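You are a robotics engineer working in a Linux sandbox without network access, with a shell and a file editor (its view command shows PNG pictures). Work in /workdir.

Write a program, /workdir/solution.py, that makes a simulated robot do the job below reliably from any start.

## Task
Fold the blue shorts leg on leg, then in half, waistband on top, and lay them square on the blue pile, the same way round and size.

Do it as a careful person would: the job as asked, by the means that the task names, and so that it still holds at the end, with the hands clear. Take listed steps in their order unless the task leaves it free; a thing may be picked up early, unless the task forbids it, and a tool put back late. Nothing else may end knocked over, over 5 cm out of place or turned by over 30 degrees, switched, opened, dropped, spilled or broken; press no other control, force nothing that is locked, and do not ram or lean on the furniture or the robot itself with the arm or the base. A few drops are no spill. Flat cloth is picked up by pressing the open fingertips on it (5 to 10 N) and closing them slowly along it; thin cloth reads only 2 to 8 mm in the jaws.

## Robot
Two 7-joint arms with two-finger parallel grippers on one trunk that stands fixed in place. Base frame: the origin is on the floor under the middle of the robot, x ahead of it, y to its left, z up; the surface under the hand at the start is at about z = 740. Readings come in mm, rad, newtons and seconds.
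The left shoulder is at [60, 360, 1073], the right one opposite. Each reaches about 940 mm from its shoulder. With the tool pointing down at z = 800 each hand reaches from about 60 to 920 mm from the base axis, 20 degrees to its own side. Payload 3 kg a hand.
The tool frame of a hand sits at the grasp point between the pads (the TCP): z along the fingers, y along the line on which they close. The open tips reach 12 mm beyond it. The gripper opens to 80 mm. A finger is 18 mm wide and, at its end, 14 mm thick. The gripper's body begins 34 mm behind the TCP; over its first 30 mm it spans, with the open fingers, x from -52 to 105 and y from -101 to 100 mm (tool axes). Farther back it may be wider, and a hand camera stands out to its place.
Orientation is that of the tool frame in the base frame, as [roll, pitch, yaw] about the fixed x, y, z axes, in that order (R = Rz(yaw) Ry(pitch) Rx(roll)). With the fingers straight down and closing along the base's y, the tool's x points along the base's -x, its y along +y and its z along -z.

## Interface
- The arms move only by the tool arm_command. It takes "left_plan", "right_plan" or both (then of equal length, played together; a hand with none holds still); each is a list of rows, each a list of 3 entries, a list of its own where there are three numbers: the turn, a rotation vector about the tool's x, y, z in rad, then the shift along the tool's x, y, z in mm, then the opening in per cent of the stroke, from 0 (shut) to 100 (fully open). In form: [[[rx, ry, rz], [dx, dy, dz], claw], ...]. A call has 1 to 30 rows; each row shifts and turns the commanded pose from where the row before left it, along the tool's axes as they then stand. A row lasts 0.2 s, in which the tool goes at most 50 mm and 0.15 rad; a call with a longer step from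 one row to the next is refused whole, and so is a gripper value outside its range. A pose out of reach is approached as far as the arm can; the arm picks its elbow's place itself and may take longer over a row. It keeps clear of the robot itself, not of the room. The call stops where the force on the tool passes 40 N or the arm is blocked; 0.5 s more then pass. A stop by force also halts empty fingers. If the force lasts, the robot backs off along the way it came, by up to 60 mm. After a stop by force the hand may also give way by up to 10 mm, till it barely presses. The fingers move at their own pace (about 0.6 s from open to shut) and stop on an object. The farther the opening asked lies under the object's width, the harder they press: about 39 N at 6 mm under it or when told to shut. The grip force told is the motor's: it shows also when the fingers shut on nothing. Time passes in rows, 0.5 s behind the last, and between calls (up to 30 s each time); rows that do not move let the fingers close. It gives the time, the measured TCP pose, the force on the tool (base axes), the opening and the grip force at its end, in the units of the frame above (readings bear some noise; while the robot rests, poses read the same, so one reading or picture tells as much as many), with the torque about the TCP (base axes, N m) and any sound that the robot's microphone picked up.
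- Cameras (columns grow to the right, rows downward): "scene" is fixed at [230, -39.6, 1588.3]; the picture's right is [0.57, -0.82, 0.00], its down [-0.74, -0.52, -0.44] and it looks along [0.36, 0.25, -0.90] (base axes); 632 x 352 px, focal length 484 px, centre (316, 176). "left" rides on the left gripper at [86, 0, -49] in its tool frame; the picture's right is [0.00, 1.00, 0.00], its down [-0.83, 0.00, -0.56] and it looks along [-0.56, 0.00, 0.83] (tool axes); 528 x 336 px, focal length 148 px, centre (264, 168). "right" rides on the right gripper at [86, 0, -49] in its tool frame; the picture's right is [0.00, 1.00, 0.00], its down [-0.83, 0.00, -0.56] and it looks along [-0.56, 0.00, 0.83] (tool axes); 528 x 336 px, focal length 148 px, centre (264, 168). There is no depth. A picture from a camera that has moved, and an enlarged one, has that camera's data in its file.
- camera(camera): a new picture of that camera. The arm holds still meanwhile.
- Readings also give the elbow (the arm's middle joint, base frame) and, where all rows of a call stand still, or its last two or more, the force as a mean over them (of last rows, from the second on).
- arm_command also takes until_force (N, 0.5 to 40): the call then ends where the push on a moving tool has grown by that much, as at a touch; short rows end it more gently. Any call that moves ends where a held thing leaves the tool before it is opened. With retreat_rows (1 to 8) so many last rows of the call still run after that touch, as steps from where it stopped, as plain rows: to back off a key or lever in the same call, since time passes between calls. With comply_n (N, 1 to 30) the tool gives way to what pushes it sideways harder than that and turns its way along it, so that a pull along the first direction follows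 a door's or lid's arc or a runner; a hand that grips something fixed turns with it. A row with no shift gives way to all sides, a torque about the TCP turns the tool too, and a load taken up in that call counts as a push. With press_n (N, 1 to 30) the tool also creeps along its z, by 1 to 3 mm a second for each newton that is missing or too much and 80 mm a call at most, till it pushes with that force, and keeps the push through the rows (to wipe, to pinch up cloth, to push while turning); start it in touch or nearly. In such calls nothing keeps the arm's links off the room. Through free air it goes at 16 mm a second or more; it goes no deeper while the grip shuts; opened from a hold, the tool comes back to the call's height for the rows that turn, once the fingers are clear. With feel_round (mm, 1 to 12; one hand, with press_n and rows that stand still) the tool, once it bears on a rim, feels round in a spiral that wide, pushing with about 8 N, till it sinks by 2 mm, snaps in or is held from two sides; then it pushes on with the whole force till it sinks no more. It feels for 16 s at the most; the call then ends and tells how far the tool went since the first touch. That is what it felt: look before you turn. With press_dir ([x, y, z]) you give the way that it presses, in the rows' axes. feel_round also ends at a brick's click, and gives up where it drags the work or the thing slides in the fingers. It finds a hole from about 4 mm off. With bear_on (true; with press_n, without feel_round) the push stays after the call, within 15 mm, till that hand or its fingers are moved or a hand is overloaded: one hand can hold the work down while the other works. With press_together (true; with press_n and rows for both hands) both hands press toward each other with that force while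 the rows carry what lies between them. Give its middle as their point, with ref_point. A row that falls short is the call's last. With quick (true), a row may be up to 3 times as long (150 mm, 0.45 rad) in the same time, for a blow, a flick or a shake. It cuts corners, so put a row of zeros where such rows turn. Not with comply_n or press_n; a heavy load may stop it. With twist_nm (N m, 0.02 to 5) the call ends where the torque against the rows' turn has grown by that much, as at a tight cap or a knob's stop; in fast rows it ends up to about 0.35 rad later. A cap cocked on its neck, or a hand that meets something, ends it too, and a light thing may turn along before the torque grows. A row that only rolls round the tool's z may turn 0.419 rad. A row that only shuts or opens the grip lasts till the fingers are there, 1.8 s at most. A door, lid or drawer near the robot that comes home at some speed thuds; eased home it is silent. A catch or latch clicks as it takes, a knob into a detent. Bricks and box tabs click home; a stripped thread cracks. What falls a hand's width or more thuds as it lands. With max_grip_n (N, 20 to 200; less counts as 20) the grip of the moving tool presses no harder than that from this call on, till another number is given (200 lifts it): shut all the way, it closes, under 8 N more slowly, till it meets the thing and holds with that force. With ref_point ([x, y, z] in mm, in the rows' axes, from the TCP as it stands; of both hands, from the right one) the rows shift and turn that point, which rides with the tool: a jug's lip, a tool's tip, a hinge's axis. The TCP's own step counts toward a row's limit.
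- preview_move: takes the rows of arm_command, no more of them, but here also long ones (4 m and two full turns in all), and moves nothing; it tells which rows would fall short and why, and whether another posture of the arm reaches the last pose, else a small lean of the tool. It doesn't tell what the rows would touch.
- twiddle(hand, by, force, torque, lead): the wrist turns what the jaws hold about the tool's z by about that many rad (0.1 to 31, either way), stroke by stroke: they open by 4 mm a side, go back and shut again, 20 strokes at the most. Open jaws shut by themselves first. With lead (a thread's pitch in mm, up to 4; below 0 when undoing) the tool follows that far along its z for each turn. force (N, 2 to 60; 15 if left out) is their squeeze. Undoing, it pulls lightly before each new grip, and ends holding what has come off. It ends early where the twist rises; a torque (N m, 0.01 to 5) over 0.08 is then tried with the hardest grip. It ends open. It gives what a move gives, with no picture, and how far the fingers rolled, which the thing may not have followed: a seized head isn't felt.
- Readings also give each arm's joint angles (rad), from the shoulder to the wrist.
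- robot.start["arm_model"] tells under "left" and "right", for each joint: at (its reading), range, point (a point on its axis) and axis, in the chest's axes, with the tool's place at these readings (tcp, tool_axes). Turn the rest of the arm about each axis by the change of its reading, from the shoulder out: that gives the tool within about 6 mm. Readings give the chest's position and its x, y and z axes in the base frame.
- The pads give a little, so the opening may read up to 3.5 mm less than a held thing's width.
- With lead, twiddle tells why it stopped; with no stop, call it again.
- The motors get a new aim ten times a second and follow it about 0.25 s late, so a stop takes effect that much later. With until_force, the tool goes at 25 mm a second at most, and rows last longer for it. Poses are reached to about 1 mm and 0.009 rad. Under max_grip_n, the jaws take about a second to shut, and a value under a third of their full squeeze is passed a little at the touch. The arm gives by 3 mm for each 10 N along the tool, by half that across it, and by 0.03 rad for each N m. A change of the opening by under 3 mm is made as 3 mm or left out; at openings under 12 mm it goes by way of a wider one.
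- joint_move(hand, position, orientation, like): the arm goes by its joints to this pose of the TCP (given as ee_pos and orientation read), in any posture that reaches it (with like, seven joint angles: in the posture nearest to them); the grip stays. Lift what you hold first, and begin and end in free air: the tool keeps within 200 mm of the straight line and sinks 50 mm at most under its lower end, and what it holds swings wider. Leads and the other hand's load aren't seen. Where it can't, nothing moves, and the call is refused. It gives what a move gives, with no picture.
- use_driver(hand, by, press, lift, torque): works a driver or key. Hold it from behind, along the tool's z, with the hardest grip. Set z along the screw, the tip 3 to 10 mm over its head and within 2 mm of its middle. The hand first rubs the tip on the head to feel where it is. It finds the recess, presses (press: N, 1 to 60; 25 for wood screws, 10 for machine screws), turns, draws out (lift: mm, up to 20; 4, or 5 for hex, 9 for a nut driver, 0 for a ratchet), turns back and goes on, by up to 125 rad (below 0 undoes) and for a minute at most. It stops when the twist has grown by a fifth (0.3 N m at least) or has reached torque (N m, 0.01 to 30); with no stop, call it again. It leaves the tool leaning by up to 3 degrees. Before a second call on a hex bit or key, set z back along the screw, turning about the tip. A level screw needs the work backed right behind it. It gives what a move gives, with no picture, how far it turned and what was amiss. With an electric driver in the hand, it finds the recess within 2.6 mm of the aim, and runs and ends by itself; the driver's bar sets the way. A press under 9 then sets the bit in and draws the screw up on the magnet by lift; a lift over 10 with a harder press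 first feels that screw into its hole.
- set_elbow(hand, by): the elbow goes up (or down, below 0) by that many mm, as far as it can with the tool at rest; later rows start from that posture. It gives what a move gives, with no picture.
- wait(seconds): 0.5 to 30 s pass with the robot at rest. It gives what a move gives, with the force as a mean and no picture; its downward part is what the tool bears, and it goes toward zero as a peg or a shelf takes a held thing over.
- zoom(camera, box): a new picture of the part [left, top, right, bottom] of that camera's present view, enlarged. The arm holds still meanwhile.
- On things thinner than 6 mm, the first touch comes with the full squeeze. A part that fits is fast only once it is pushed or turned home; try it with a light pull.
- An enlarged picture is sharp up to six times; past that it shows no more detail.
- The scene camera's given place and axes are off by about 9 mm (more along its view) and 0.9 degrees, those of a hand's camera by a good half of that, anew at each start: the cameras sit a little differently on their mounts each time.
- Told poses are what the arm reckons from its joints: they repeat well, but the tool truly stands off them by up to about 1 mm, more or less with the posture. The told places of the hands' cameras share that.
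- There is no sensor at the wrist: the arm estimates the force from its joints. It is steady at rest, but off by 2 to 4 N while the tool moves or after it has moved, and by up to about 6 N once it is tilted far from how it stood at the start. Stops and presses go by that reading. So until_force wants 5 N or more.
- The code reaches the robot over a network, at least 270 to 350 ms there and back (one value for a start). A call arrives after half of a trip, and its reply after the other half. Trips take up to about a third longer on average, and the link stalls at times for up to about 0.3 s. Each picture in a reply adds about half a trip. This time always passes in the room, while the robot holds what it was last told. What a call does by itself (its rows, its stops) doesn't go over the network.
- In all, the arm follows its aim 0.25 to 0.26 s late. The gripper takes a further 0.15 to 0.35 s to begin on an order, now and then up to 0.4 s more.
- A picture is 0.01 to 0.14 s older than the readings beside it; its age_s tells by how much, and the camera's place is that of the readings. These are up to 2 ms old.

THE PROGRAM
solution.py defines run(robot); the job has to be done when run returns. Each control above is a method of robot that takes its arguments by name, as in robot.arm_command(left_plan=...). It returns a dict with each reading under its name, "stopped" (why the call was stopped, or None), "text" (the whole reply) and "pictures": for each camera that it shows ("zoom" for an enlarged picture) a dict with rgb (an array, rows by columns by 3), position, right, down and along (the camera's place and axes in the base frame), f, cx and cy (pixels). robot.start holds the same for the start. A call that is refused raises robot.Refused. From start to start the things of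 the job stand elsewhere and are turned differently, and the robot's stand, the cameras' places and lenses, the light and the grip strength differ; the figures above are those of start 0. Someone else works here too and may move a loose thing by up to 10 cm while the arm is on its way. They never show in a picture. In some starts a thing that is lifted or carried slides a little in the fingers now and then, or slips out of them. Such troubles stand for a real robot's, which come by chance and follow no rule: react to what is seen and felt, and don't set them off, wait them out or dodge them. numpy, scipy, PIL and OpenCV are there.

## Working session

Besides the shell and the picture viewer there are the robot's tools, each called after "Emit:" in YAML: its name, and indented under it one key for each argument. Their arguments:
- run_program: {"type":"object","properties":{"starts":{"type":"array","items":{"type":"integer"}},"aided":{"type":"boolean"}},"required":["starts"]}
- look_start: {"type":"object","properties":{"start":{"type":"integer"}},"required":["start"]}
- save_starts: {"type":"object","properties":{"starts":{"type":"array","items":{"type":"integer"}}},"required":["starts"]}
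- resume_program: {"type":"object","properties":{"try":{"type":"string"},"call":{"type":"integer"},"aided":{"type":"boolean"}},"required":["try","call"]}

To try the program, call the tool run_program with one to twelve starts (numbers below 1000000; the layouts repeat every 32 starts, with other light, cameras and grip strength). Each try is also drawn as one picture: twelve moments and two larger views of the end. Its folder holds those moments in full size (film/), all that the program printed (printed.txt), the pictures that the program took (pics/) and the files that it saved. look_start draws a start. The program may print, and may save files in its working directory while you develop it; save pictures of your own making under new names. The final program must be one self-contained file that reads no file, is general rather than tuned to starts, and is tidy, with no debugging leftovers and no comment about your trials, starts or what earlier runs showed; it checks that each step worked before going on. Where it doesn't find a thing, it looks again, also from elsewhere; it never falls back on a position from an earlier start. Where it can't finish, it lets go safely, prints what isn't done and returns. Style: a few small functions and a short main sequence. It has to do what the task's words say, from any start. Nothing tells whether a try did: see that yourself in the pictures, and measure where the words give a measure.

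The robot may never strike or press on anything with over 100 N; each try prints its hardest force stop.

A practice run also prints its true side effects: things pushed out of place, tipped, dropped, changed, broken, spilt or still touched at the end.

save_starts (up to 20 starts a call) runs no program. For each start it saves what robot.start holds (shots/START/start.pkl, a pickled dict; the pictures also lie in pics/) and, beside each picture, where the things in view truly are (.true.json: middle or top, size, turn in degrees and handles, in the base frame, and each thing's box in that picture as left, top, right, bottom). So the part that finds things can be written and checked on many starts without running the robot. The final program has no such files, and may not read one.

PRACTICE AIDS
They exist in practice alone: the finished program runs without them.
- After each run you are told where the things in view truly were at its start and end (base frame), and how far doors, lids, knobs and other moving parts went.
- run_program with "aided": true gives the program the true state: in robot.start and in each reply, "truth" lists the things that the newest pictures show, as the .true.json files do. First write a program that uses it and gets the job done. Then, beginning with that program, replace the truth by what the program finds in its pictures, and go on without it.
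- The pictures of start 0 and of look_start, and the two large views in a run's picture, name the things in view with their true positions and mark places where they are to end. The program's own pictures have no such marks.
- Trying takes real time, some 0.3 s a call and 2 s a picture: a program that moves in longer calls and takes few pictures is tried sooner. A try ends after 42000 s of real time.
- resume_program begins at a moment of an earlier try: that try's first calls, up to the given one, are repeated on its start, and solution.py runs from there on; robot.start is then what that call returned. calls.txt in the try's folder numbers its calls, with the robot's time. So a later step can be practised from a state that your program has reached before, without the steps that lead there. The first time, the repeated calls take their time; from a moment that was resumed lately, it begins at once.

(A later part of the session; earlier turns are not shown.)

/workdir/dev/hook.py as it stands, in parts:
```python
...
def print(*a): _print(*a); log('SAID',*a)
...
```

Emit:
run_program:
  starts: [288,290,292,296,297,303,304,308,309,311,317,319]

```text
start 288: the program ran to its end; ended at 139 s after 67 calls; force stops 0; side effects: none; picture: runs/033_start288/film.png
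truly, at the start (base frame, mm): blue shorts middle [578.0, 70.0, 743.0], its own corners (two of the hem, then the upper outer ends) [[340.0, 387.0, 746.0], [340.0, -247.0, 746.0], [820.0, -128.0, 747.0], [819.0, 265.0, 751.0]], the middle of its top edge [820.0, 70.0, 742.0], 100% lying open; folded blue shorts middle [524.0, -464.0, 764.0], turned -83.0 degrees; folded blue shorts middle [518.0, -462.0, 748.0], turned -86.0 degrees
truly, at the end (base frame, mm): blue shorts middle [511.0, -444.0, 781.0], its own corners (two of the hem, then the upper outer ends) [[594.0, -619.0, 766.0], [600.0, -624.0, 778.0], [663.0, -463.0, 775.0], [661.0, -478.0, 793.0]], the middle of its top edge [638.0, -291.0, 794.0], 31% lying open; folded blue shorts middle [524.0, -464.0, 764.0], turned -83.0 degrees; folded blue shorts middle [518.0, -462.0, 748.0], turned -86.0 degrees
The shorts are folded and lie on the pile.

start 290: the program ran to its end; ended at 137 s after 67 calls; force stops 0; side effects: none; picture: runs/033_start290/film.png
truly, at the start (base frame, mm): blue shorts middle [533.0, 110.0, 743.0], its own corners (two of the hem, then the upper outer ends) [[309.0, 437.0, 746.0], [282.0, -196.0, 746.0], [766.0, -98.0, 747.0], [782.0, 294.0, 751.0]], the middle of its top edge [775.0, 100.0, 742.0], 100% lying open
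truly, at the end (base frame, mm): blue shorts middle [487.0, -448.0, 782.0], its own corners (two of the hem, then the upper outer ends) [[525.0, -632.0, 772.0], [541.0, -640.0, 784.0], [618.0, -510.0, 774.0], [615.0, -525.0, 792.0]], the middle of its top edge [642.0, -336.0, 792.0], 31% lying open; folded blue shorts middle [496.0, -472.0, 764.0], turned -97.0 degrees; folded blue shorts middle [490.0, -464.0, 748.0], turned -100.0 degrees
The shorts are folded and lie on the pile.

start 292: the program ran to its end; ended at 161 s after 67 calls; force stops 0; side effects: none; picture: runs/033_start292/film.png
truly, at the start (base frame, mm): blue shorts middle [578.0, 70.0, 743.0], its own corners (two of the hem, then the upper outer ends) [[340.0, 387.0, 746.0], [340.0, -247.0, 746.0], [820.0, -128.0, 747.0], [819.0, 265.0, 751.0]], the middle of its top edge [820.0, 70.0, 742.0], 100% lying open; folded blue shorts middle [509.0, -457.0, 764.0], turned -77.0 degrees; folded blue shorts middle [503.0, -452.0, 748.0], turned -80.0 degrees
truly, at the end (base frame, mm): blue shorts middle [499.0, -439.0, 781.0], its own corners (two of the hem, then the upper outer ends) [[603.0, -604.0, 759.0], [619.0, -590.0, 770.0], [644.0, -444.0, 774.0], [643.0, -469.0, 787.0]], the middle of its top edge [607.0, -284.0, 795.0], 32% lying open; folded blue shorts middle [509.0, -457.0, 764.0], turned -77.0 degrees; folded blue shorts middle [503.0, -452.0, 748.0], turned -80.0 degrees
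The shorts are folded and lie on the pile.

start 296: the program ran to its end; ended at 149 s after 67 calls; force stops 0; side effects: none; picture: runs/033_start296/film.png
truly, at the start (base frame, mm): blue shorts middle [532.0, 130.0, 743.0], its own corners (two of the hem, then the upper outer ends) [[267.0, 425.0, 746.0], [323.0, -207.0, 746.0], [790.0, -46.0, 747.0], [755.0, 345.0, 751.0]], the middle of its top edge [773.0, 151.0, 742.0], 100% lying open; folded blue shorts middle [461.0, -464.0, 764.0], turned -87.0 degrees; folded blue shorts middle [454.0, -465.0, 748.0], turned -90.0 degrees
truly, at the end (base frame, mm): blue shorts middle [453.0, -450.0, 783.0], its own corners (two of the hem, then the upper outer ends) [[513.0, -624.0, 764.0], [516.0, -638.0, 754.0], [602.0, -495.0, 775.0], [595.0, -481.0, 800.0]], the middle of its top edge [594.0, -304.0, 788.0], 31% lying open; folded blue shorts middle [461.0, -464.0, 764.0], turned -87.0 degrees; folded blue shorts middle [454.0, -465.0, 748.0], turned -90.0 degrees
The shorts are folded and lie on the pile.

start 297: the program ran to its end; ended at 153 s after 67 calls; force stops 0; side effects: none; picture: runs/033_start297/film.png
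truly, at the start (base frame, mm): blue shorts middle [505.0, 187.0, 743.0], its own corners (two of the hem, then the upper outer ends) [[278.0, 512.0, 747.0], [257.0, -122.0, 746.0], [740.0, -19.0, 747.0], [752.0, 374.0, 751.0]], the middle of its top edge [747.0, 179.0, 742.0], 100% lying open; folded blue shorts middle [523.0, -397.0, 764.0], turned -85.0 degrees; folded blue shorts middle [516.0, -396.0, 748.0], turned -87.0 degrees
truly, at the end (base frame, mm): blue shorts middle [509.0, -375.0, 781.0], its own corners (two of the hem, then the upper outer ends) [[585.0, -563.0, 771.0], [606.0, -548.0, 772.0], [651.0, -399.0, 774.0], [650.0, -423.0, 789.0]], the middle of its top edge [637.0, -231.0, 792.0], 32% lying open; folded blue shorts middle [523.0, -397.0, 764.0], turned -85.0 degrees; folded blue shorts middle [516.0, -396.0, 748.0], turned -87.0 degrees
The shorts are folded and lie on the pile.

start 303: the program ran to its end; ended at 161 s after 75 calls; force stops 0; side effects: none; picture: runs/033_start303/film.png
truly, at the start (base frame, mm): blue shorts middle [578.0, 170.0, 743.0], its own corners (two of the hem, then the upper outer ends) [[340.0, 487.0, 746.0], [340.0, -147.0, 746.0], [820.0, -28.0, 747.0], [819.0, 365.0, 751.0]], the middle of its top edge [820.0, 170.0, 742.0], 100% lying open
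truly, at the end (base frame, mm): blue shorts middle [590.0, -321.0, 782.0], its own corners (two of the hem, then the upper outer ends) [[600.0, -505.0, 773.0], [596.0, -512.0, 789.0], [709.0, -415.0, 774.0], [702.0, -415.0, 801.0]], the middle of its top edge [770.0, -244.0, 792.0], 30% lying open; folded blue shorts middle [591.0, -346.0, 764.0], turned -106.0 degrees; folded blue shorts middle [593.0, -334.0, 748.0], turned -109.0 degrees
The shorts are folded and lie on the pile.

start 304: the program ran to its end; ended at 154 s after 68 calls; force stops 0; side effects: none; picture: runs/033_start304/film.png
truly, at the start (base frame, mm): blue shorts middle [559.0, 220.0, 743.0], its own corners (two of the hem, then the upper outer ends) [[344.0, 553.0, 746.0], [300.0, -79.0, 747.0], [786.0, 6.0, 747.0], [813.0, 398.0, 751.0]], the middle of its top edge [800.0, 204.0, 742.0], 100% lying open; folded blue shorts middle [522.0, -339.0, 764.0], turned -88.0 degrees; folded blue shorts middle [514.0, -340.0, 748.0], turned -90.0 degrees
truly, at the end (base frame, mm): blue shorts middle [513.0, -318.0, 781.0], its own corners (two of the hem, then the upper outer ends) [[583.0, -507.0, 762.0], [601.0, -494.0, 771.0], [651.0, -348.0, 774.0], [648.0, -375.0, 788.0]], the middle of its top edge [646.0, -183.0, 794.0], 31% lying open; folded blue shorts middle [522.0, -339.0, 764.0], turned -88.0 degrees; folded blue shorts middle [514.0, -340.0, 748.0], turned -90.0 degrees
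The shorts are folded and lie on the pile.

start 308: the program ran to its end; ended at 146 s after 67 calls; force stops 0; side effects: none; picture: runs/033_start308/film.png
truly, at the start (base frame, mm): blue shorts middle [572.0, 222.0, 743.0], its own corners (two of the hem, then the upper outer ends) [[338.0, 542.0, 746.0], [331.0, -93.0, 746.0], [811.0, 21.0, 747.0], [815.0, 414.0, 751.0]], the middle of its top edge [814.0, 219.0, 742.0], 100% lying open; folded blue shorts middle [478.0, -407.0, 764.0], turned -86.0 degrees; folded blue shorts middle [471.0, -407.0, 748.0], turned -89.0 degrees
truly, at the end (base frame, mm): blue shorts middle [468.0, -388.0, 781.0], its own corners (two of the hem, then the upper outer ends) [[540.0, -569.0, 761.0], [558.0, -557.0, 775.0], [610.0, -423.0, 774.0], [606.0, -448.0, 787.0]], the middle of its top edge [606.0, -255.0, 794.0], 32% lying open; folded blue shorts middle [478.0, -407.0, 764.0], turned -86.0 degrees; folded blue shorts middle [471.0, -407.0, 748.0], turned -89.0 degrees
The shorts are folded and lie on the pile.

start 309: the program ran to its end; ended at 145 s after 67 calls; force stops 0; side effects: none; picture: runs/033_start309/film.png
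truly, at the start (base frame, mm): blue shorts middle [570.0, 161.0, 743.0], its own corners (two of the hem, then the upper outer ends) [[350.0, 491.0, 746.0], [316.0, -143.0, 746.0], [800.0, -50.0, 747.0], [821.0, 343.0, 751.0]], the middle of its top edge [812.0, 148.0, 742.0], 100% lying open; folded blue shorts middle [546.0, -412.0, 764.0], turned -105.0 degrees; folded blue shorts middle [546.0, -401.0, 748.0], turned -107.0 degrees
truly, at the end (base frame, mm): blue shorts middle [539.0, -388.0, 782.0], its own corners (two of the hem, then the upper outer ends) [[546.0, -580.0, 765.0], [545.0, -589.0, 780.0], [662.0, -465.0, 774.0], [651.0, -486.0, 788.0]], the middle of its top edge [710.0, -302.0, 793.0], 31% lying open; folded blue shorts middle [546.0, -412.0, 764.0], turned -105.0 degrees; folded blue shorts middle [546.0, -401.0, 748.0], turned -107.0 degrees
Not done: the shorts do not lie square on the pile (out by 27 mm and -2 degrees)

start 311: the program ran to its end; ended at 155 s after 67 calls; force stops 0; side effects: none; picture: runs/033_start311/film.png
truly, at the start (base frame, mm): blue shorts middle [550.0, 116.0, 743.0], its own corners (two of the hem, then the upper outer ends) [[338.0, 451.0, 746.0], [288.0, -181.0, 746.0], [775.0, -100.0, 747.0], [806.0, 291.0, 751.0]], the middle of its top edge [791.0, 97.0, 742.0], 100% lying open; folded blue shorts middle [577.0, -479.0, 764.0], turned -84.0 degrees; folded blue shorts middle [570.0, -478.0, 748.0], turned -87.0 degrees
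truly, at the end (base frame, mm): blue shorts middle [567.0, -458.0, 782.0], its own corners (two of the hem, then the upper outer ends) [[645.0, -634.0, 765.0], [655.0, -635.0, 778.0], [715.0, -474.0, 773.0], [716.0, -499.0, 790.0]], the middle of its top edge [694.0, -307.0, 795.0], 31% lying open; folded blue shorts middle [577.0, -479.0, 764.0], turned -84.0 degrees; folded blue shorts middle [570.0, -478.0, 748.0], turned -87.0 degrees
The shorts are folded and lie on the pile.

start 317: the program ran to its end; ended at 143 s after 67 calls; force stops 0; side effects: none; picture: runs/033_start317/film.png
truly, at the start (base frame, mm): blue shorts middle [578.0, 70.0, 743.0], its own corners (two of the hem, then the upper outer ends) [[340.0, 387.0, 746.0], [340.0, -247.0, 746.0], [820.0, -128.0, 747.0], [819.0, 265.0, 751.0]], the middle of its top edge [820.0, 70.0, 742.0], 100% lying open; folded blue shorts middle [587.0, -466.0, 764.0], turned -77.0 degrees; folded blue shorts middle [581.0, -460.0, 748.0], turned -79.0 degrees
truly, at the end (base frame, mm): blue shorts middle [575.0, -447.0, 781.0], its own corners (two of the hem, then the upper outer ends) [[685.0, -602.0, 762.0], [696.0, -600.0, 776.0], [716.0, -452.0, 774.0], [720.0, -478.0, 789.0]], the middle of its top edge [682.0, -291.0, 795.0], 31% lying open; folded blue shorts middle [587.0, -466.0, 764.0], turned -77.0 degrees; folded blue shorts middle [581.0, -460.0, 748.0], turned -79.0 degrees
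The shorts are folded and lie on the pile.

start 319: the program ran to its end; ended at 144 s after 67 calls; force stops 0; side effects: none; picture: runs/033_start319/film.png
truly, at the start (base frame, mm): blue shorts middle [556.0, 213.0, 743.0], its own corners (two of the hem, then the upper outer ends) [[297.0, 513.0, 746.0], [341.0, -120.0, 746.0], [811.0, 32.0, 747.0], [783.0, 424.0, 751.0]], the middle of its top edge [797.0, 230.0, 742.0], 100% lying open; folded blue shorts middle [612.0, -397.0, 764.0], turned -89.0 degrees; folded blue shorts middle [604.0, -400.0, 748.0], turned -92.0 degrees
truly, at the end (base frame, mm): blue shorts middle [604.0, -376.0, 781.0], its own corners (two of the hem, then the upper outer ends) [[672.0, -562.0, 760.0], [683.0, -558.0, 773.0], [733.0, -412.0, 774.0], [739.0, -437.0, 789.0]], the middle of its top edge [743.0, -245.0, 793.0], 31% lying open; folded blue shorts middle [612.0, -397.0, 764.0], turned -89.0 degrees; folded blue shorts middle [604.0, -400.0, 748.0], turned -92.0 degrees
The shorts are folded and lie on the pile.
```

```bash
cd /workdir; R=$(ls runs | tail -1 | cut -c1-3); echo $R; python3 dev/ev.py $R 4 - all | sort -n
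```

```text
033
288 086_right.png rim 766 L 267 W 298 edge 265 slant 3 outline s -6..275 t -172..152
290 086_right.png rim 764 L 269 W 301 edge 261 slant -1 outline s -12..270 t -171..154
292 087_right.png rim 766 L 267 W 301 edge 265 slant 0 outline s -4..271 t -168..156
296 087_right.png rim 768 L 265 W 296 edge 265 slant -2 outline s -8..276 t -173..150
297 087_right.png rim 764 L 269 W 303 edge 261 slant 0 outline s -11..269 t -172..160
303 085_right.png rim 763 L 271 W 305 edge 274 slant -7 outline s -19..289 t -172..150
303 095_right.png rim 763 L 271 W 305 edge 272 slant -4 outline s -12..285 t -173..151
304 087_right.png rim 762 L 270 W 303 edge 264 slant 1 outline s -5..271 t -171..159
308 086_right.png rim 764 L 269 W 301 edge 268 slant -3 outline s -12..277 t -170..154
309 087_right.png rim 765 L 267 W 303 edge 262 slant -2 outline s -19..273 t -178..155
311 087_right.png rim 764 L 270 W 301 edge 270 slant 2 outline s -4..280 t -170..164
317 087_right.png rim 765 L 268 W 303 edge 266 slant 0 outline s -6..272 t -167..159
319 086_right.png rim 766 L 268 W 300 edge 266 slant 0 outline s -6..272 t -166..154
```

View /workdir/dev/a.png

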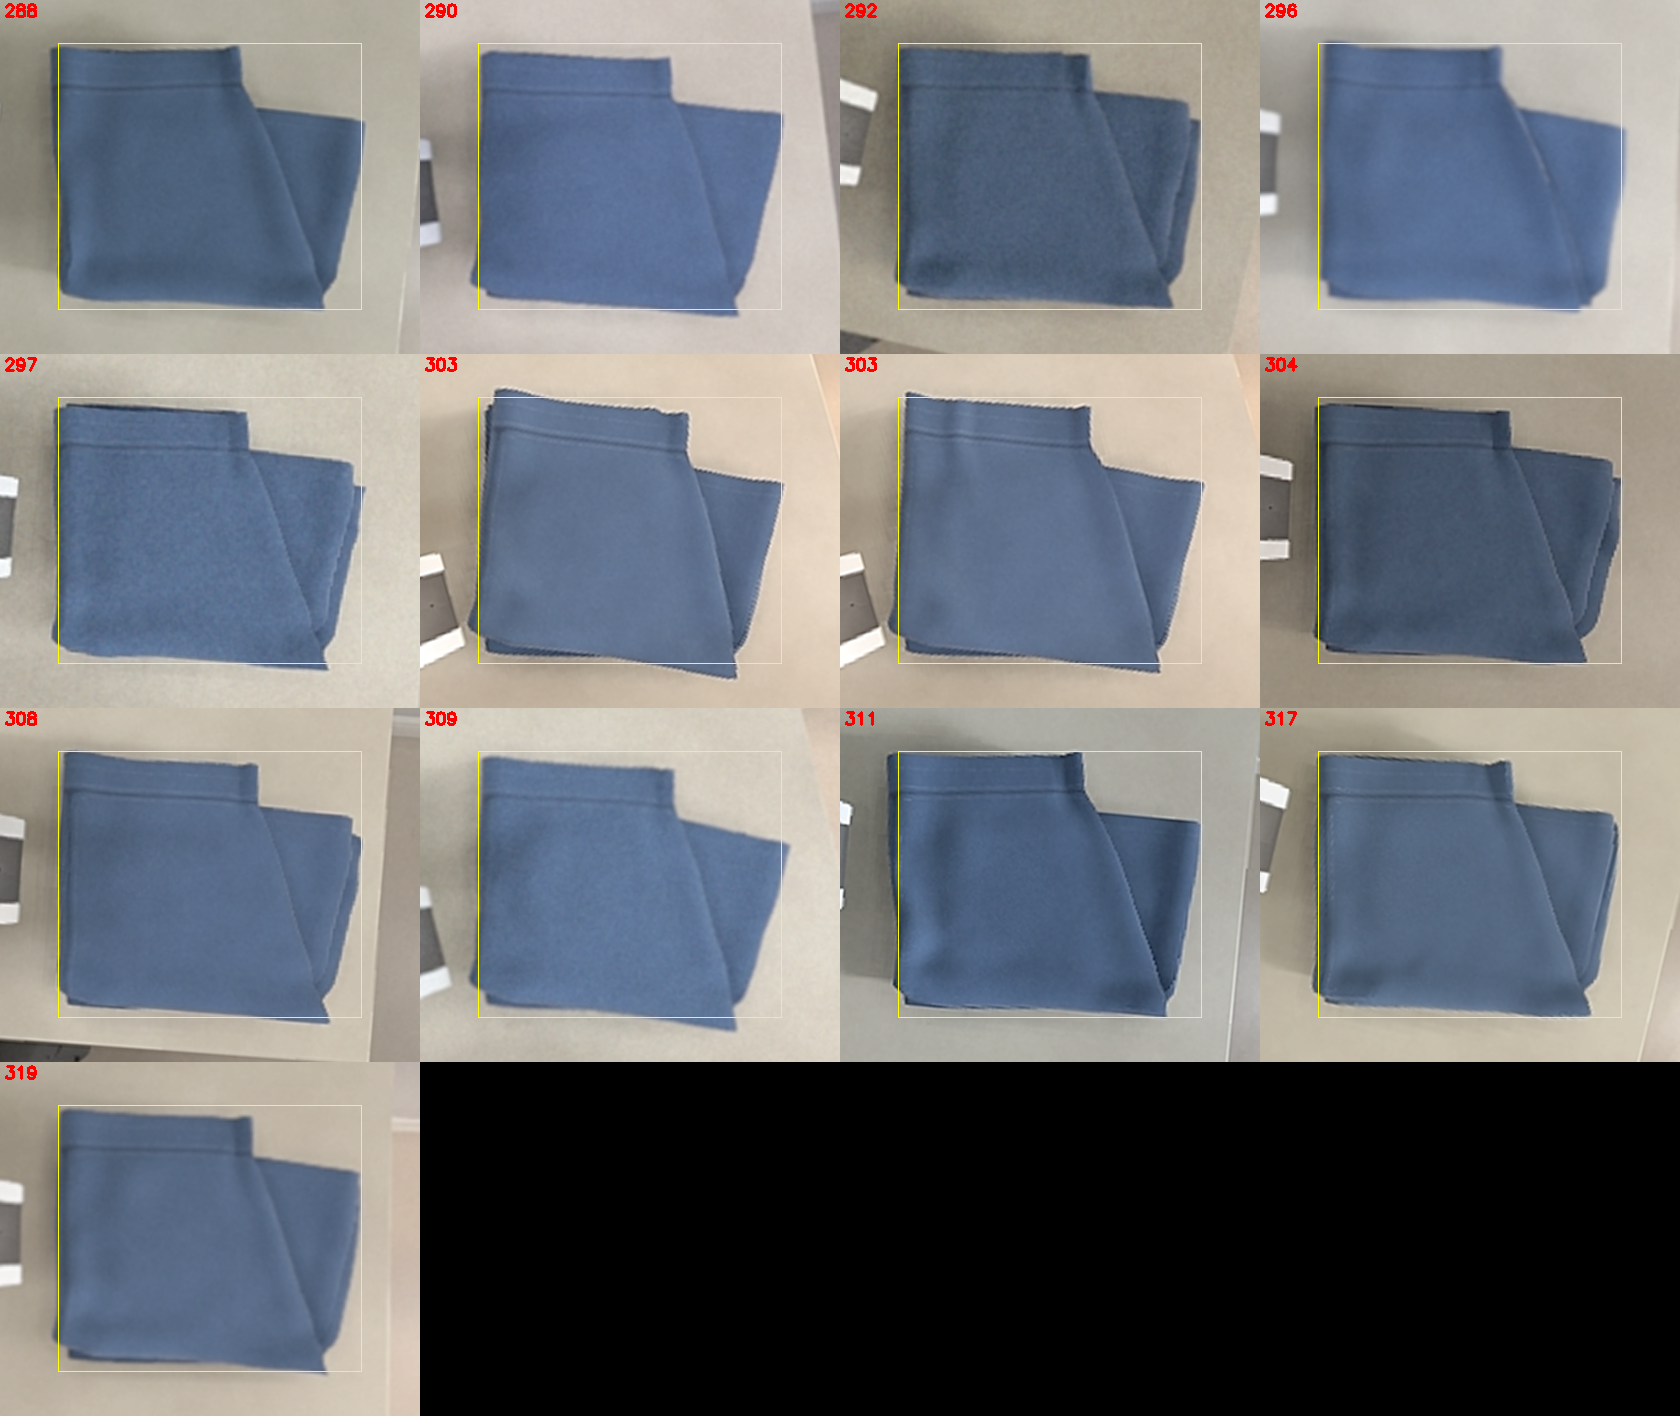

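```bash
cd /workdir; cat > dev/t33.py <<'E'
import numpy as np
D={288:((524,-464,-83),(594,-619),(600,-624),(663,-463),(661,-478),(638,-291)),290:((496,-472,-97),(525,-632),(541,-640),(618,-510),(615,-525),(642,-336)),292:((509,-457,-77),(603,-604),(619,-590),(644,-444),(643,-469),(607,-284)),296:((461,-464,-87),(513,-624),(516,-638),(602,-495),(595,-481),(594,-304)),297:((523,-397,-85),(585,-563),(606,-548),(651,-399),(650,-423),(637,-231)),303:((591,-346,-106),(600,-505),(596,-512),(709,-415),(702,-415),(770,-244)),304:((522,-339,-88),(583,-507),(601,-494),(651,-348),(648,-375),(646,-183)),308:((478,-407,-86),(540,-569),(558,-557),(610,-423),(606,-448),(606,-255)),309:((546,-412,-105),(546,-580),(545,-589),(662,-465),(651,-486),(710,-302)),311:((577,-479,-84),(645,-634),(655,-635),(715,-474),(716,-499),(694,-307)),317:((587,-466,-77),(685,-602),(696,-600),(716,-452),(720,-478),(682,-291)),319:((612,-397,-89),(672,-562),(683,-558),(733,-412),(739,-437),(743,-245))}
R=[]
for k,v in D.items():
    x,y,a=v[0]; a=np.radians(a+90); u=np.array([np.cos(a),np.sin(a)]); w=np.array([-u[1],u[0]]); L=(np.array(v[1:])-[x,y])@np.c_[u,w]
    R.append([L[:2,1].min(),*L[4]])
    print(k,k%32,' '.join('(%4.0f,%4.0f)'%tuple(p) for p in L),'hem gap %.0f'%np.hypot(*np.subtract(v[1],v[2])))
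print(np.mean(R,0),np.std(R,0))
E
python3 dev/t33.py; sed -n '/def plan_laying/,/return (top/p' dev/p3_job.py
```

```text
288 0 (  51,-162) (  56,-168) ( 138, -16) ( 134, -31) ( 134, 158) hem gap 8
290 2 (  48,-155) (  65,-161) ( 126, -23) ( 125, -38) ( 128, 153) hem gap 18
292 4 (  59,-164) (  77,-154) ( 134, -18) ( 128, -42) ( 134, 147) hem gap 21
296 8 (  44,-163) (  46,-177) ( 139, -38) ( 133, -24) ( 141, 153) hem gap 14
297 9 (  47,-171) (  70,-158) ( 127, -13) ( 124, -37) ( 128, 155) hem gap 26
303 15 (  52,-150) (  51,-158) ( 132, -34) ( 126, -36) ( 144, 147) hem gap 8
304 16 (  55,-170) (  74,-158) ( 129, -13) ( 125, -40) ( 129, 152) hem gap 22
308 20 (  51,-166) (  69,-155) ( 131, -25) ( 125, -50) ( 138, 143) hem gap 22
309 21 (  43,-162) (  45,-171) ( 126, -21) ( 121, -44) ( 130, 149) hem gap 9
311 23 (  51,-161) (  61,-163) ( 138,  -9) ( 136, -34) ( 134, 159) hem gap 10
317 29 (  65,-155) (  76,-155) ( 129, -15) ( 127, -42) ( 132, 149) hem gap 11
319 31 (  57,-166) (  68,-162) ( 121, -17) ( 126, -42) ( 134, 150) hem gap 12
[-165.90871107  133.97136634  151.11643501] [5.74587995 4.82580506 4.53221897]
def plan_laying(pile, rim):
    """The left hand's place and the hands' yaw at the start and the end of laying, and how much longer to leave the legs.

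    Where the left arm cannot reach over the pile, the hands swing in from the left and end nearer.
    """
    yaw = pile.yaw + 0.9 + SKEW
    for swing in range(0, 90, 2):
        over, aside = min(6, swing / 6), np.interp(swing, [20, 45, 65], [0, 10, 29])     # the free ends lag behind a swing
        ideal = pile.at(pile.length / 2 - 90 + 2 * over, pile.width / 2 - GRIP_LEFT + 2 - aside, rim - TABLE + 23)
        for short in range(80):
            end = ideal - short * pile.u + min(short, 8) * pile.v
            if left_reaches(end + 10 * UP, tool(yaw - over - 90, 30, 25)):
                break
        longer = np.clip(short - 12, 0, 30)
        top = end + (265 - longer) * heading(pile.yaw - 1 + swing) + 235 * UP
        if left_reaches(top, tool(yaw + swing - 90, 30, 60)):
            break
    return (top, yaw + swing), (end, yaw - over), longer
```

```bash
cd /workdir; ls; ls runs | tail -20; cat dev/mk.sh; cat dev/p3_job.py
```

```text
__pycache__
dev
pics
runs
shots
solution.py
start0
032_start266
032_start270
032_start271
032_start272
032_start277
032_start281
032_start282
032_start287
033_start288
033_start290
033_start292
033_start296
033_start297
033_start303
033_start304
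033_start308
033_start309
033_start311
033_start317
033_start319
#!/bin/bash
cd /workdir; cat dev/p1_see.py dev/p2_arms.py dev/p3_job.py > dev/main.py
if [ "$1" = final ]; then cp dev/main.py solution.py; exit; fi
cat dev/main.py dev/hook.py $1 > solution.py
python3 - >> solution.py <<'P'
import pickle,os
print('KEYS=',{int(s):list(pickle.load(open(f'/workdir/shots/{s}/start.pkl','rb'))['left_ee_pos']) for s in os.listdir('/workdir/shots')})
P


# ---------------------------------------------------------------- the job

HEM_YAW, HEM_LEAN = 30, 26      # the right hand's turn at the hem corner
# Where the hem and the waist corner go once past the fold: out and up, as parts of their distance from it.
HEM_WAY = [(0.083, 0.955), (0.127, 0.89), (0.294, 0.76), (0.54, 0.56), (0.764, 0.3), (0.89, 0.06)]
WAIST_WAY = [(0.087, 0.965), (0.19, 0.915), (0.36, 0.79), (0.58, 0.58), (0.82, 0.28), (1.02, 0.08)]
# Brush strokes: s and t of the holding hand, its lean, the gap between the hands, the stroke's turn toward the hem.
STROKES = [(55, -55, 12, 148, 10), (140, -45, 12, 148, 0), (255, -25, 20, 135, 0), (415, -25, 20, 135, 0)]
SKEW = -3                       # of the second fold, which spreads the legs to the pile's width
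GRIP_LEFT, GRIP_RIGHT = 32, 22  # how far inside its ends that fold is held


def slide(arms, shorts, target):
    """Presses on both sides of the flat shorts and slides them square and taut, the middle of their hems to target."""
    s = 0.47 * shorts.length
    right, left = shorts.sides(s)

    def hands(part, height):
        yaw = shorts.yaw * (1 - part)
        middle = shorts.at(0, 0, height) + (target - shorts.origin) * part + s * heading(yaw)
        inset = 28 - 9 * part
        return {'left': (middle + (left - inset) * heading(yaw + 90), tool(yaw - 90), 60),
                'right': (middle + (right + inset) * heading(yaw + 90), tool(yaw + 90), 60)}

    arms.go(**hands(0, 60))
    arms.go(25, **hands(0, 9))
    rows = 1 + int(max(np.linalg.norm(hands(1, 0)[h][0] - hands(0, 0)[h][0]) for h in HANDS) / 12)
    arms.play([hands(max(k, 0) / rows, 9) for k in range(-6, rows + 1)], press_n=8)
    arms.rise(70, left=60, right=60)


def square_shorts(arms, shorts, pile):
    """Brings the flat shorts square and clear of the pile, to where both hands reach their left side."""
    shorts, views = find(arms, look_across, shorts.middle, CLOTH)
    if np.ptp(shorts.sides(15)) < 1.2 * np.ptp(shorts.sides(shorts.length - 15)):
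        raise Failed('the shorts do not lie flat with their hems toward the robot')
    x = max(table_edge(views, arms.mounts, shorts) + 10, 285)
    clear = max(p[1] - shorts.sides(p[0] - x)[0] for p in pile.outline[::8]) + 28
    target, width = np.array([x, max(min(clear, 148), 100 + 0.4 * (x - 285)), 0]), shorts.width
    for _ in range(3):
        if abs(shorts.yaw) < 2.5 and np.linalg.norm(shorts.origin - target) < 16 and shorts.width > width - 14:
            break
        slide(arms, shorts, target)
        shorts, _ = find(arms, look_across, target + shorts.length / 2 * heading(0), CLOTH)
    return shorts


def grip(arms, goal, travel, force, rows, least):
    """Pinches the cloth, and again with any hand that holds less than least, which is all the layers."""
    arms.go(**{hand: (place + 70 * UP, turn, opening) for hand, (place, turn, opening) in goal.items()})
    arms.holding = True
    for more in (0, 2, 4):
        arms.pinch(goal, travel, force + more, rows)
        goal = {hand: pose for hand, pose in goal.items() if arms.width(hand) < least[hand]}
        if not goal:
            return
        if more < 4:
            for height in (0, 20):
                arms.rise(height, **{hand: pose[2] for hand, pose in goal.items()})
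    check_held(arms)


def check_held(arms):
    if min(map(arms.width, HANDS)) < 1:
        raise Failed('a hand does not hold the cloth')


def fold_leg_on_leg(arms, shorts):
    """The right hand takes the left hem corner, the left hand the left waist corner, and both turn that half over."""
    yaw, u, v, top = shorts.yaw, shorts.u, shorts.v, shorts.length - 17
    outward = heading(yaw + HEM_YAW + 90)
    hem = shorts.at(16, shorts.sides(16)[1] - 2, 3) - 32 * outward
    waist = shorts.at(top, shorts.sides(top - 5)[1] - 19, 3)
    arms.go(left=(waist + 130 * UP - 60 * u + 60 * v, tool(yaw - 100), 50), right=(shorts.at(120, -80, 150), tool(yaw + 10), 42))
    grip(arms, {'left': (waist, tool(yaw - 180, -25), 50), 'right': (hem, tool(yaw + HEM_YAW, HEM_LEAN), 62)},
         {'left': -18 * v, 'right': -23 * outward}, 9, 10, {'left': 3.6, 'right': 2.8})
    (hem_s, hem_r), (waist_s, waist_r) = (shorts.local(arms.pose(hand)[0]) for hand in ('right', 'left'))

    def hands(part, hem, waist):
        lean = np.interp(part, [0, 0.3, 0.6, 1], [HEM_LEAN, HEM_LEAN / 2, 0, -15])
        roll = np.interp(part, [0, 0.05, 0.2, 0.4, 0.7], [0, 3, 31, 31, 0])     # keeps the right arm under the left
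        return {'right': (shorts.at(hem_s - 12 * max(0, hem[0]), -hem[0] * hem_r, 3 + hem[1] * hem_r),
                          tool(yaw + HEM_YAW * (1 - part), lean, roll), 0),
                'left': (shorts.at(waist_s, -waist[0] * waist_r, 3 + waist[1] * waist_r), tool(yaw - 180, -25 - 5 * part), 0)}

    way = [hands(a / np.pi, *[(-np.cos(a), 0.97 * np.sin(a))] * 2) for a in np.radians(np.linspace(6, 88, 14))]
    way += [hands(0.53 + 0.47 * w[0], h, w) for h, w in zip(HEM_WAY, WAIST_WAY)]
    arms.follow(way, 26)
    check_held(arms)
    arms.follow([{'left': (arms.pose('left')[0] - back * u + up * UP, arms.pose('left')[1], 50)}
                 for back, up in [(5, 0), (10, 0), (15, 0), (25, 3), (35, 8), (35, 40), (30, 80)]])
    align_leg(arms, shorts)
    arms.follow([{'right': (arms.pose('right')[0] - out * v + up * UP, arms.pose('right')[1], 50)}
                 for out, up in [(4, 0), (8, 0), (12, 0), (12, 3), (12, 8), (12, 40), (12, 80)]])
    arms.holding = False
    arms.go(right=(shorts.at(60, -200, 120), tool(yaw + 45), 0))


def align_leg(arms, shorts):
    """Draws the top leg on, with the right hand, while its inner edge still shows beside the lower leg's."""
    def inner_edge(outline, limit):
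        s, t = shorts.local(outline).T
        return np.max((t - 0.15 * s)[(s > 25) & (s < 90) & (t < limit)], initial=-100)

    arms.go(left=(shorts.at(330, 100, 200), tool(shorts.yaw - 90), 0))
    for _ in range(4):
        seen = nearest(arms.look(left=eye(shorts.at(110, 110), 330, -90, -4)), arms.mounts, CLOTH + 3, shorts.at(200, -100))
        lag = inner_edge(seen.outline, 100) - inner_edge(shorts.outline, 0) if seen else 0
        place, turn, _ = arms.pose('right')
        room = shorts.local(place)[1] + shorts.width / 2 - 12
        if lag < 16 or room < 5:
            return
        arms.go(15, right=(place - min(lag, room, 35) * shorts.v, turn, 0))


def smooth(arms, shorts):
    """From the hem to the waist, the left hand holds the layers down and the right brushes the top one outward."""
    for s, t, lean, gap, turn in STROKES:
        near, far = (shorts.at(s + ds, shorts.sides(s + ds)[0]) for ds in (-39, 39))
        yaw = np.degrees(np.arctan2(far[1] - near[1], far[0] - near[0])) - turn
        edge, inward = (near + far) / 2, heading(yaw + 90)
        reach = (t - shorts.local(edge)[1]) / (inward @ shorts.v)
        pin, brush = tool(yaw - 90, lean), tool(yaw + 90, 5)
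        way = [(50, reach - gap, 55), (20, reach - gap, 30), (8, reach - gap, 11), (8, reach - gap, 11),
               (8, -4, 11), (8, -8, 30), (8, -8, 55)]
        goals = [{'left': (edge + reach * inward + held * UP, pin, 50), 'right': (edge + inside * inward + height * UP, brush, 80)}
                 for held, inside, height in way]
        arms.follow(goals[:1], exact=False)
        arms.follow(goals[1:], 28, exact=False)
        arms.rise(45, left=50, right=80)
        arms.unwind()
    arms.rise(120, left=0, right=0)


def check_strip(arms, shorts, pile):
    """The outline of the shorts folded leg on leg, if they are that, in a frame along the fold."""
    strip, _ = find(arms, look_across, shorts.middle - shorts.width / 4 * shorts.v, CLOTH + 8, pile)
    strip = Patch(strip.outline, square_yaw(strip.outline[strip.local(strip.outline)[:, 0] > strip.length / 2]))
    if abs(strip.width - shorts.width / 2) > 45 or abs(strip.length - shorts.length) > 40:
        raise Failed('the legs do not lie on each other')
    return strip


def plan_laying(pile, rim):
    """The left hand's place and the hands' yaw at the start and the end of laying, and how much longer to leave the legs.

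    Where the left arm cannot reach over the pile, the hands swing in from the left and end nearer.
    """
    yaw = pile.yaw + 0.9 + SKEW
    for swing in range(0, 90, 2):
        over, aside = min(6, swing / 6), np.interp(swing, [20, 45, 65], [0, 10, 29])     # the free ends lag behind a swing
        ideal = pile.at(pile.length / 2 - 90 + 2 * over, pile.width / 2 - GRIP_LEFT + 2 - aside, rim - TABLE + 23)
        for short in range(80):
            end = ideal - short * pile.u + min(short, 8) * pile.v
            if left_reaches(end + 10 * UP, tool(yaw - over - 90, 30, 25)):
                break
        longer = np.clip(short - 12, 0, 30)
        top = end + (265 - longer) * heading(pile.yaw - 1 + swing) + 235 * UP
        if left_reaches(top, tool(yaw + swing - 90, 30, 60)):
            break
    return (top, yaw + swing), (end, yaw - over), longer


def fold_onto_pile(arms, strip, pile, rim):
    """Lifts the strip by its fold line, so that it hangs in half, and lays it on the pile, free ends first."""
    (top, top_yaw), (end, end_yaw), longer = plan_laying(pile, rim)
    s, first = strip.length - pile.length + 11 + longer, strip.yaw + SKEW
    right, left = strip.sides(s - 5)[0] + GRIP_RIGHT, strip.sides(s + 40)[1] - GRIP_LEFT
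    grip(arms, {'left': (strip.at(s + 5, left, 5), tool(first - 90, 18), 100), 'right': (strip.at(s - 5, right, 5), tool(first + 90), 100)},
         dict.fromkeys(HANDS, 0), 10, 14, dict.fromkeys(HANDS, 6.5))
    start = arms.pose('left')[0]
    span = (start - arms.pose('right')[0]) @ heading(first + 90) + 3

    def hands(place, yaw, roll, lean=30):
        other = place - span * heading(yaw + 90)
        tilt = np.interp(np.hypot(other[0] - 60, other[1] + 360), [260, 450, 600, 880], [-22, 12, 25, 58]) * min(1, roll / 25)
        return {'left': (place, tool(yaw - 90, lean, roll), 0), 'right': (other, tool(yaw + 90, 0, -tilt), 0)}

    def above(goal, opening=0):
        """The goal with each hand raised by as much as its lower finger dips, tilted and opened."""
        return {hand: (place + (abs(turn.as_matrix()[2, :2]) @ [9, 14 + 0.4 * opening]) * UP, turn, opening)
                for hand, (place, turn, _) in goal.items()}

    arms.follow([hands(start + height * UP, first, 0, 18) for height in (20, 50, 300)], 30)
    check_held(arms)
    start, parts = arms.pose('left')[0], np.clip(np.arange(1, 20) / 17, 0, 1)
    arms.follow([hands(start + (top + 30 * UP - start) * q, first + (top_yaw - first) * q, 60 * q, 18 + 12 * q)
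                 for q in parts ** 2 * (3 - 2 * parts)], 48)
    check_held(arms)
    swing = top_yaw - end_yaw
    sag = np.interp(swing, [25, 45], [200, 0]) * UP     # trailing the hems a little keeps their corners from tucking under
    arms.follow([above(hands(end + (top - end - sag * (1 - q)) * q, end_yaw + swing * q ** 0.5, 25 + 35 * q))
                 for q in np.linspace(1, 0, 19)])
    check_held(arms)
    arms.follow([above(hands(end - back * heading(end_yaw) + up * UP, end_yaw, 25), opening) for back, up, opening in
                 [(5, 0, 20), (10, 0, 40), (20, 2, 60), (35, 4, 60), (55, 10, 60), (65, 40, 60), (40, 80, 60)]], exact=False)
    arms.rise(0, left=60, right=60)
    arms.holding = False
    arms.rise(90, left=60, right=60)


def draw_waistband(arms, pile, rim, edge, slant):
    """Pinches the waistband, which lies off or slanted, draws it to the pile's far edge and spreads the pleat again."""
    tilt, turn, square = np.tan(np.radians(slant)), tool(pile.yaw + slant), tool(pile.yaw - slant / 4)
    place = pile.at(min(edge - 25 * tilt, pile.length) - 17, pile.width / 2 - 60 + 150 * tilt, rim - TABLE + 16)
    shift = (pile.length + 3 - edge + 25 * tilt) * pile.u - 150 * tilt * pile.v
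    for opening in (56, 44, 66):
        arms.go(right=(place + 60 * UP, turn, opening))
        arms.pinch({'right': (place, turn, opening)}, {'right': 0}, 8, 9)
        start, caught = arms.pose('right')[0], 2.5 < arms.width('right') < 10.5     # any thicker, it holds the legs too
        if caught:
            way = [(start + 14 * UP, turn, 0), (start + shift + 14 * UP, square, 0), (start + shift, square, 0)]
            arms.follow([{'right': pose} for pose in way], 12)
        arms.play([{'right': (*arms.pose('right')[:2], wide)} for wide in (0, 0, 0, *range(10, 80, 5), 75, 75)], press_n=6)
        arms.rise(80, right=75)
        if caught:
            return


def check_stack(arms, pile, rim):
    """Brings the waistband to the pile's far edge if need be, and checks that the shorts lie square on the pile."""
    arms.go(exact=False, left=(np.array([450, 200, 1000.0]), tool(-45), 0))
    for last in (False, False, True):
        stack, (view,) = find(arms, look_at_pile, pile.middle, rim + 8)
        edge, slant = waistband(view, arms.mounts, pile, rim + 25)
        off = abs(pile.length + 1 - edge) + 1.3 * abs(slant)
        if last or off < 15 and abs(slant) < 6:
            break
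        draw_waistband(arms, pile, rim, edge, slant)
    before, after = pile.local(pile.outline), pile.local(stack.outline)
    over = max(off, *(after.max(0) - before.max(0)), *(before.min(0) - after.min(0)))
    if over > 26 or abs(slant) > 8:
        raise Failed(f'the shorts do not lie square on the pile (out by {over:.0f} mm and {slant:.0f} degrees)')


def withdraw(arms):
    """Sets down what is held, and takes the hands clear."""
    if arms.holding:
        drop = max(0, min(arms.pose(hand)[0][2] for hand in HANDS) - TABLE - 70)
        arms.follow([{hand: (arms.pose(hand)[0] - drop * UP, *arms.pose(hand)[1:]) for hand in HANDS}], exact=False, until_force=12)
        arms.rise(0, left=60, right=60)
    arms.go(exact=False, **{hand: (place + max(0, TABLE + 250 - place[2]) * UP, turn, 60)
                            for hand, (place, turn, _) in zip(HANDS, map(arms.pose, HANDS))})


def run(robot):
    arms = Arms(robot)
    try:
        shorts, pile = survey(arms)
        shorts = square_shorts(arms, shorts, pile)
        fold_leg_on_leg(arms, shorts)
        smooth(arms, shorts)
        pile, rim = measure_pile(arms, pile.middle)
        fold_onto_pile(arms, check_strip(arms, shorts, pile), pile, rim)
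        check_stack(arms, pile, rim)
        print('The shorts are folded and lie on the pile.')
    except (Failed, robot.Refused) as trouble:
        print('Not done:', trouble)
    withdraw(arms)
```

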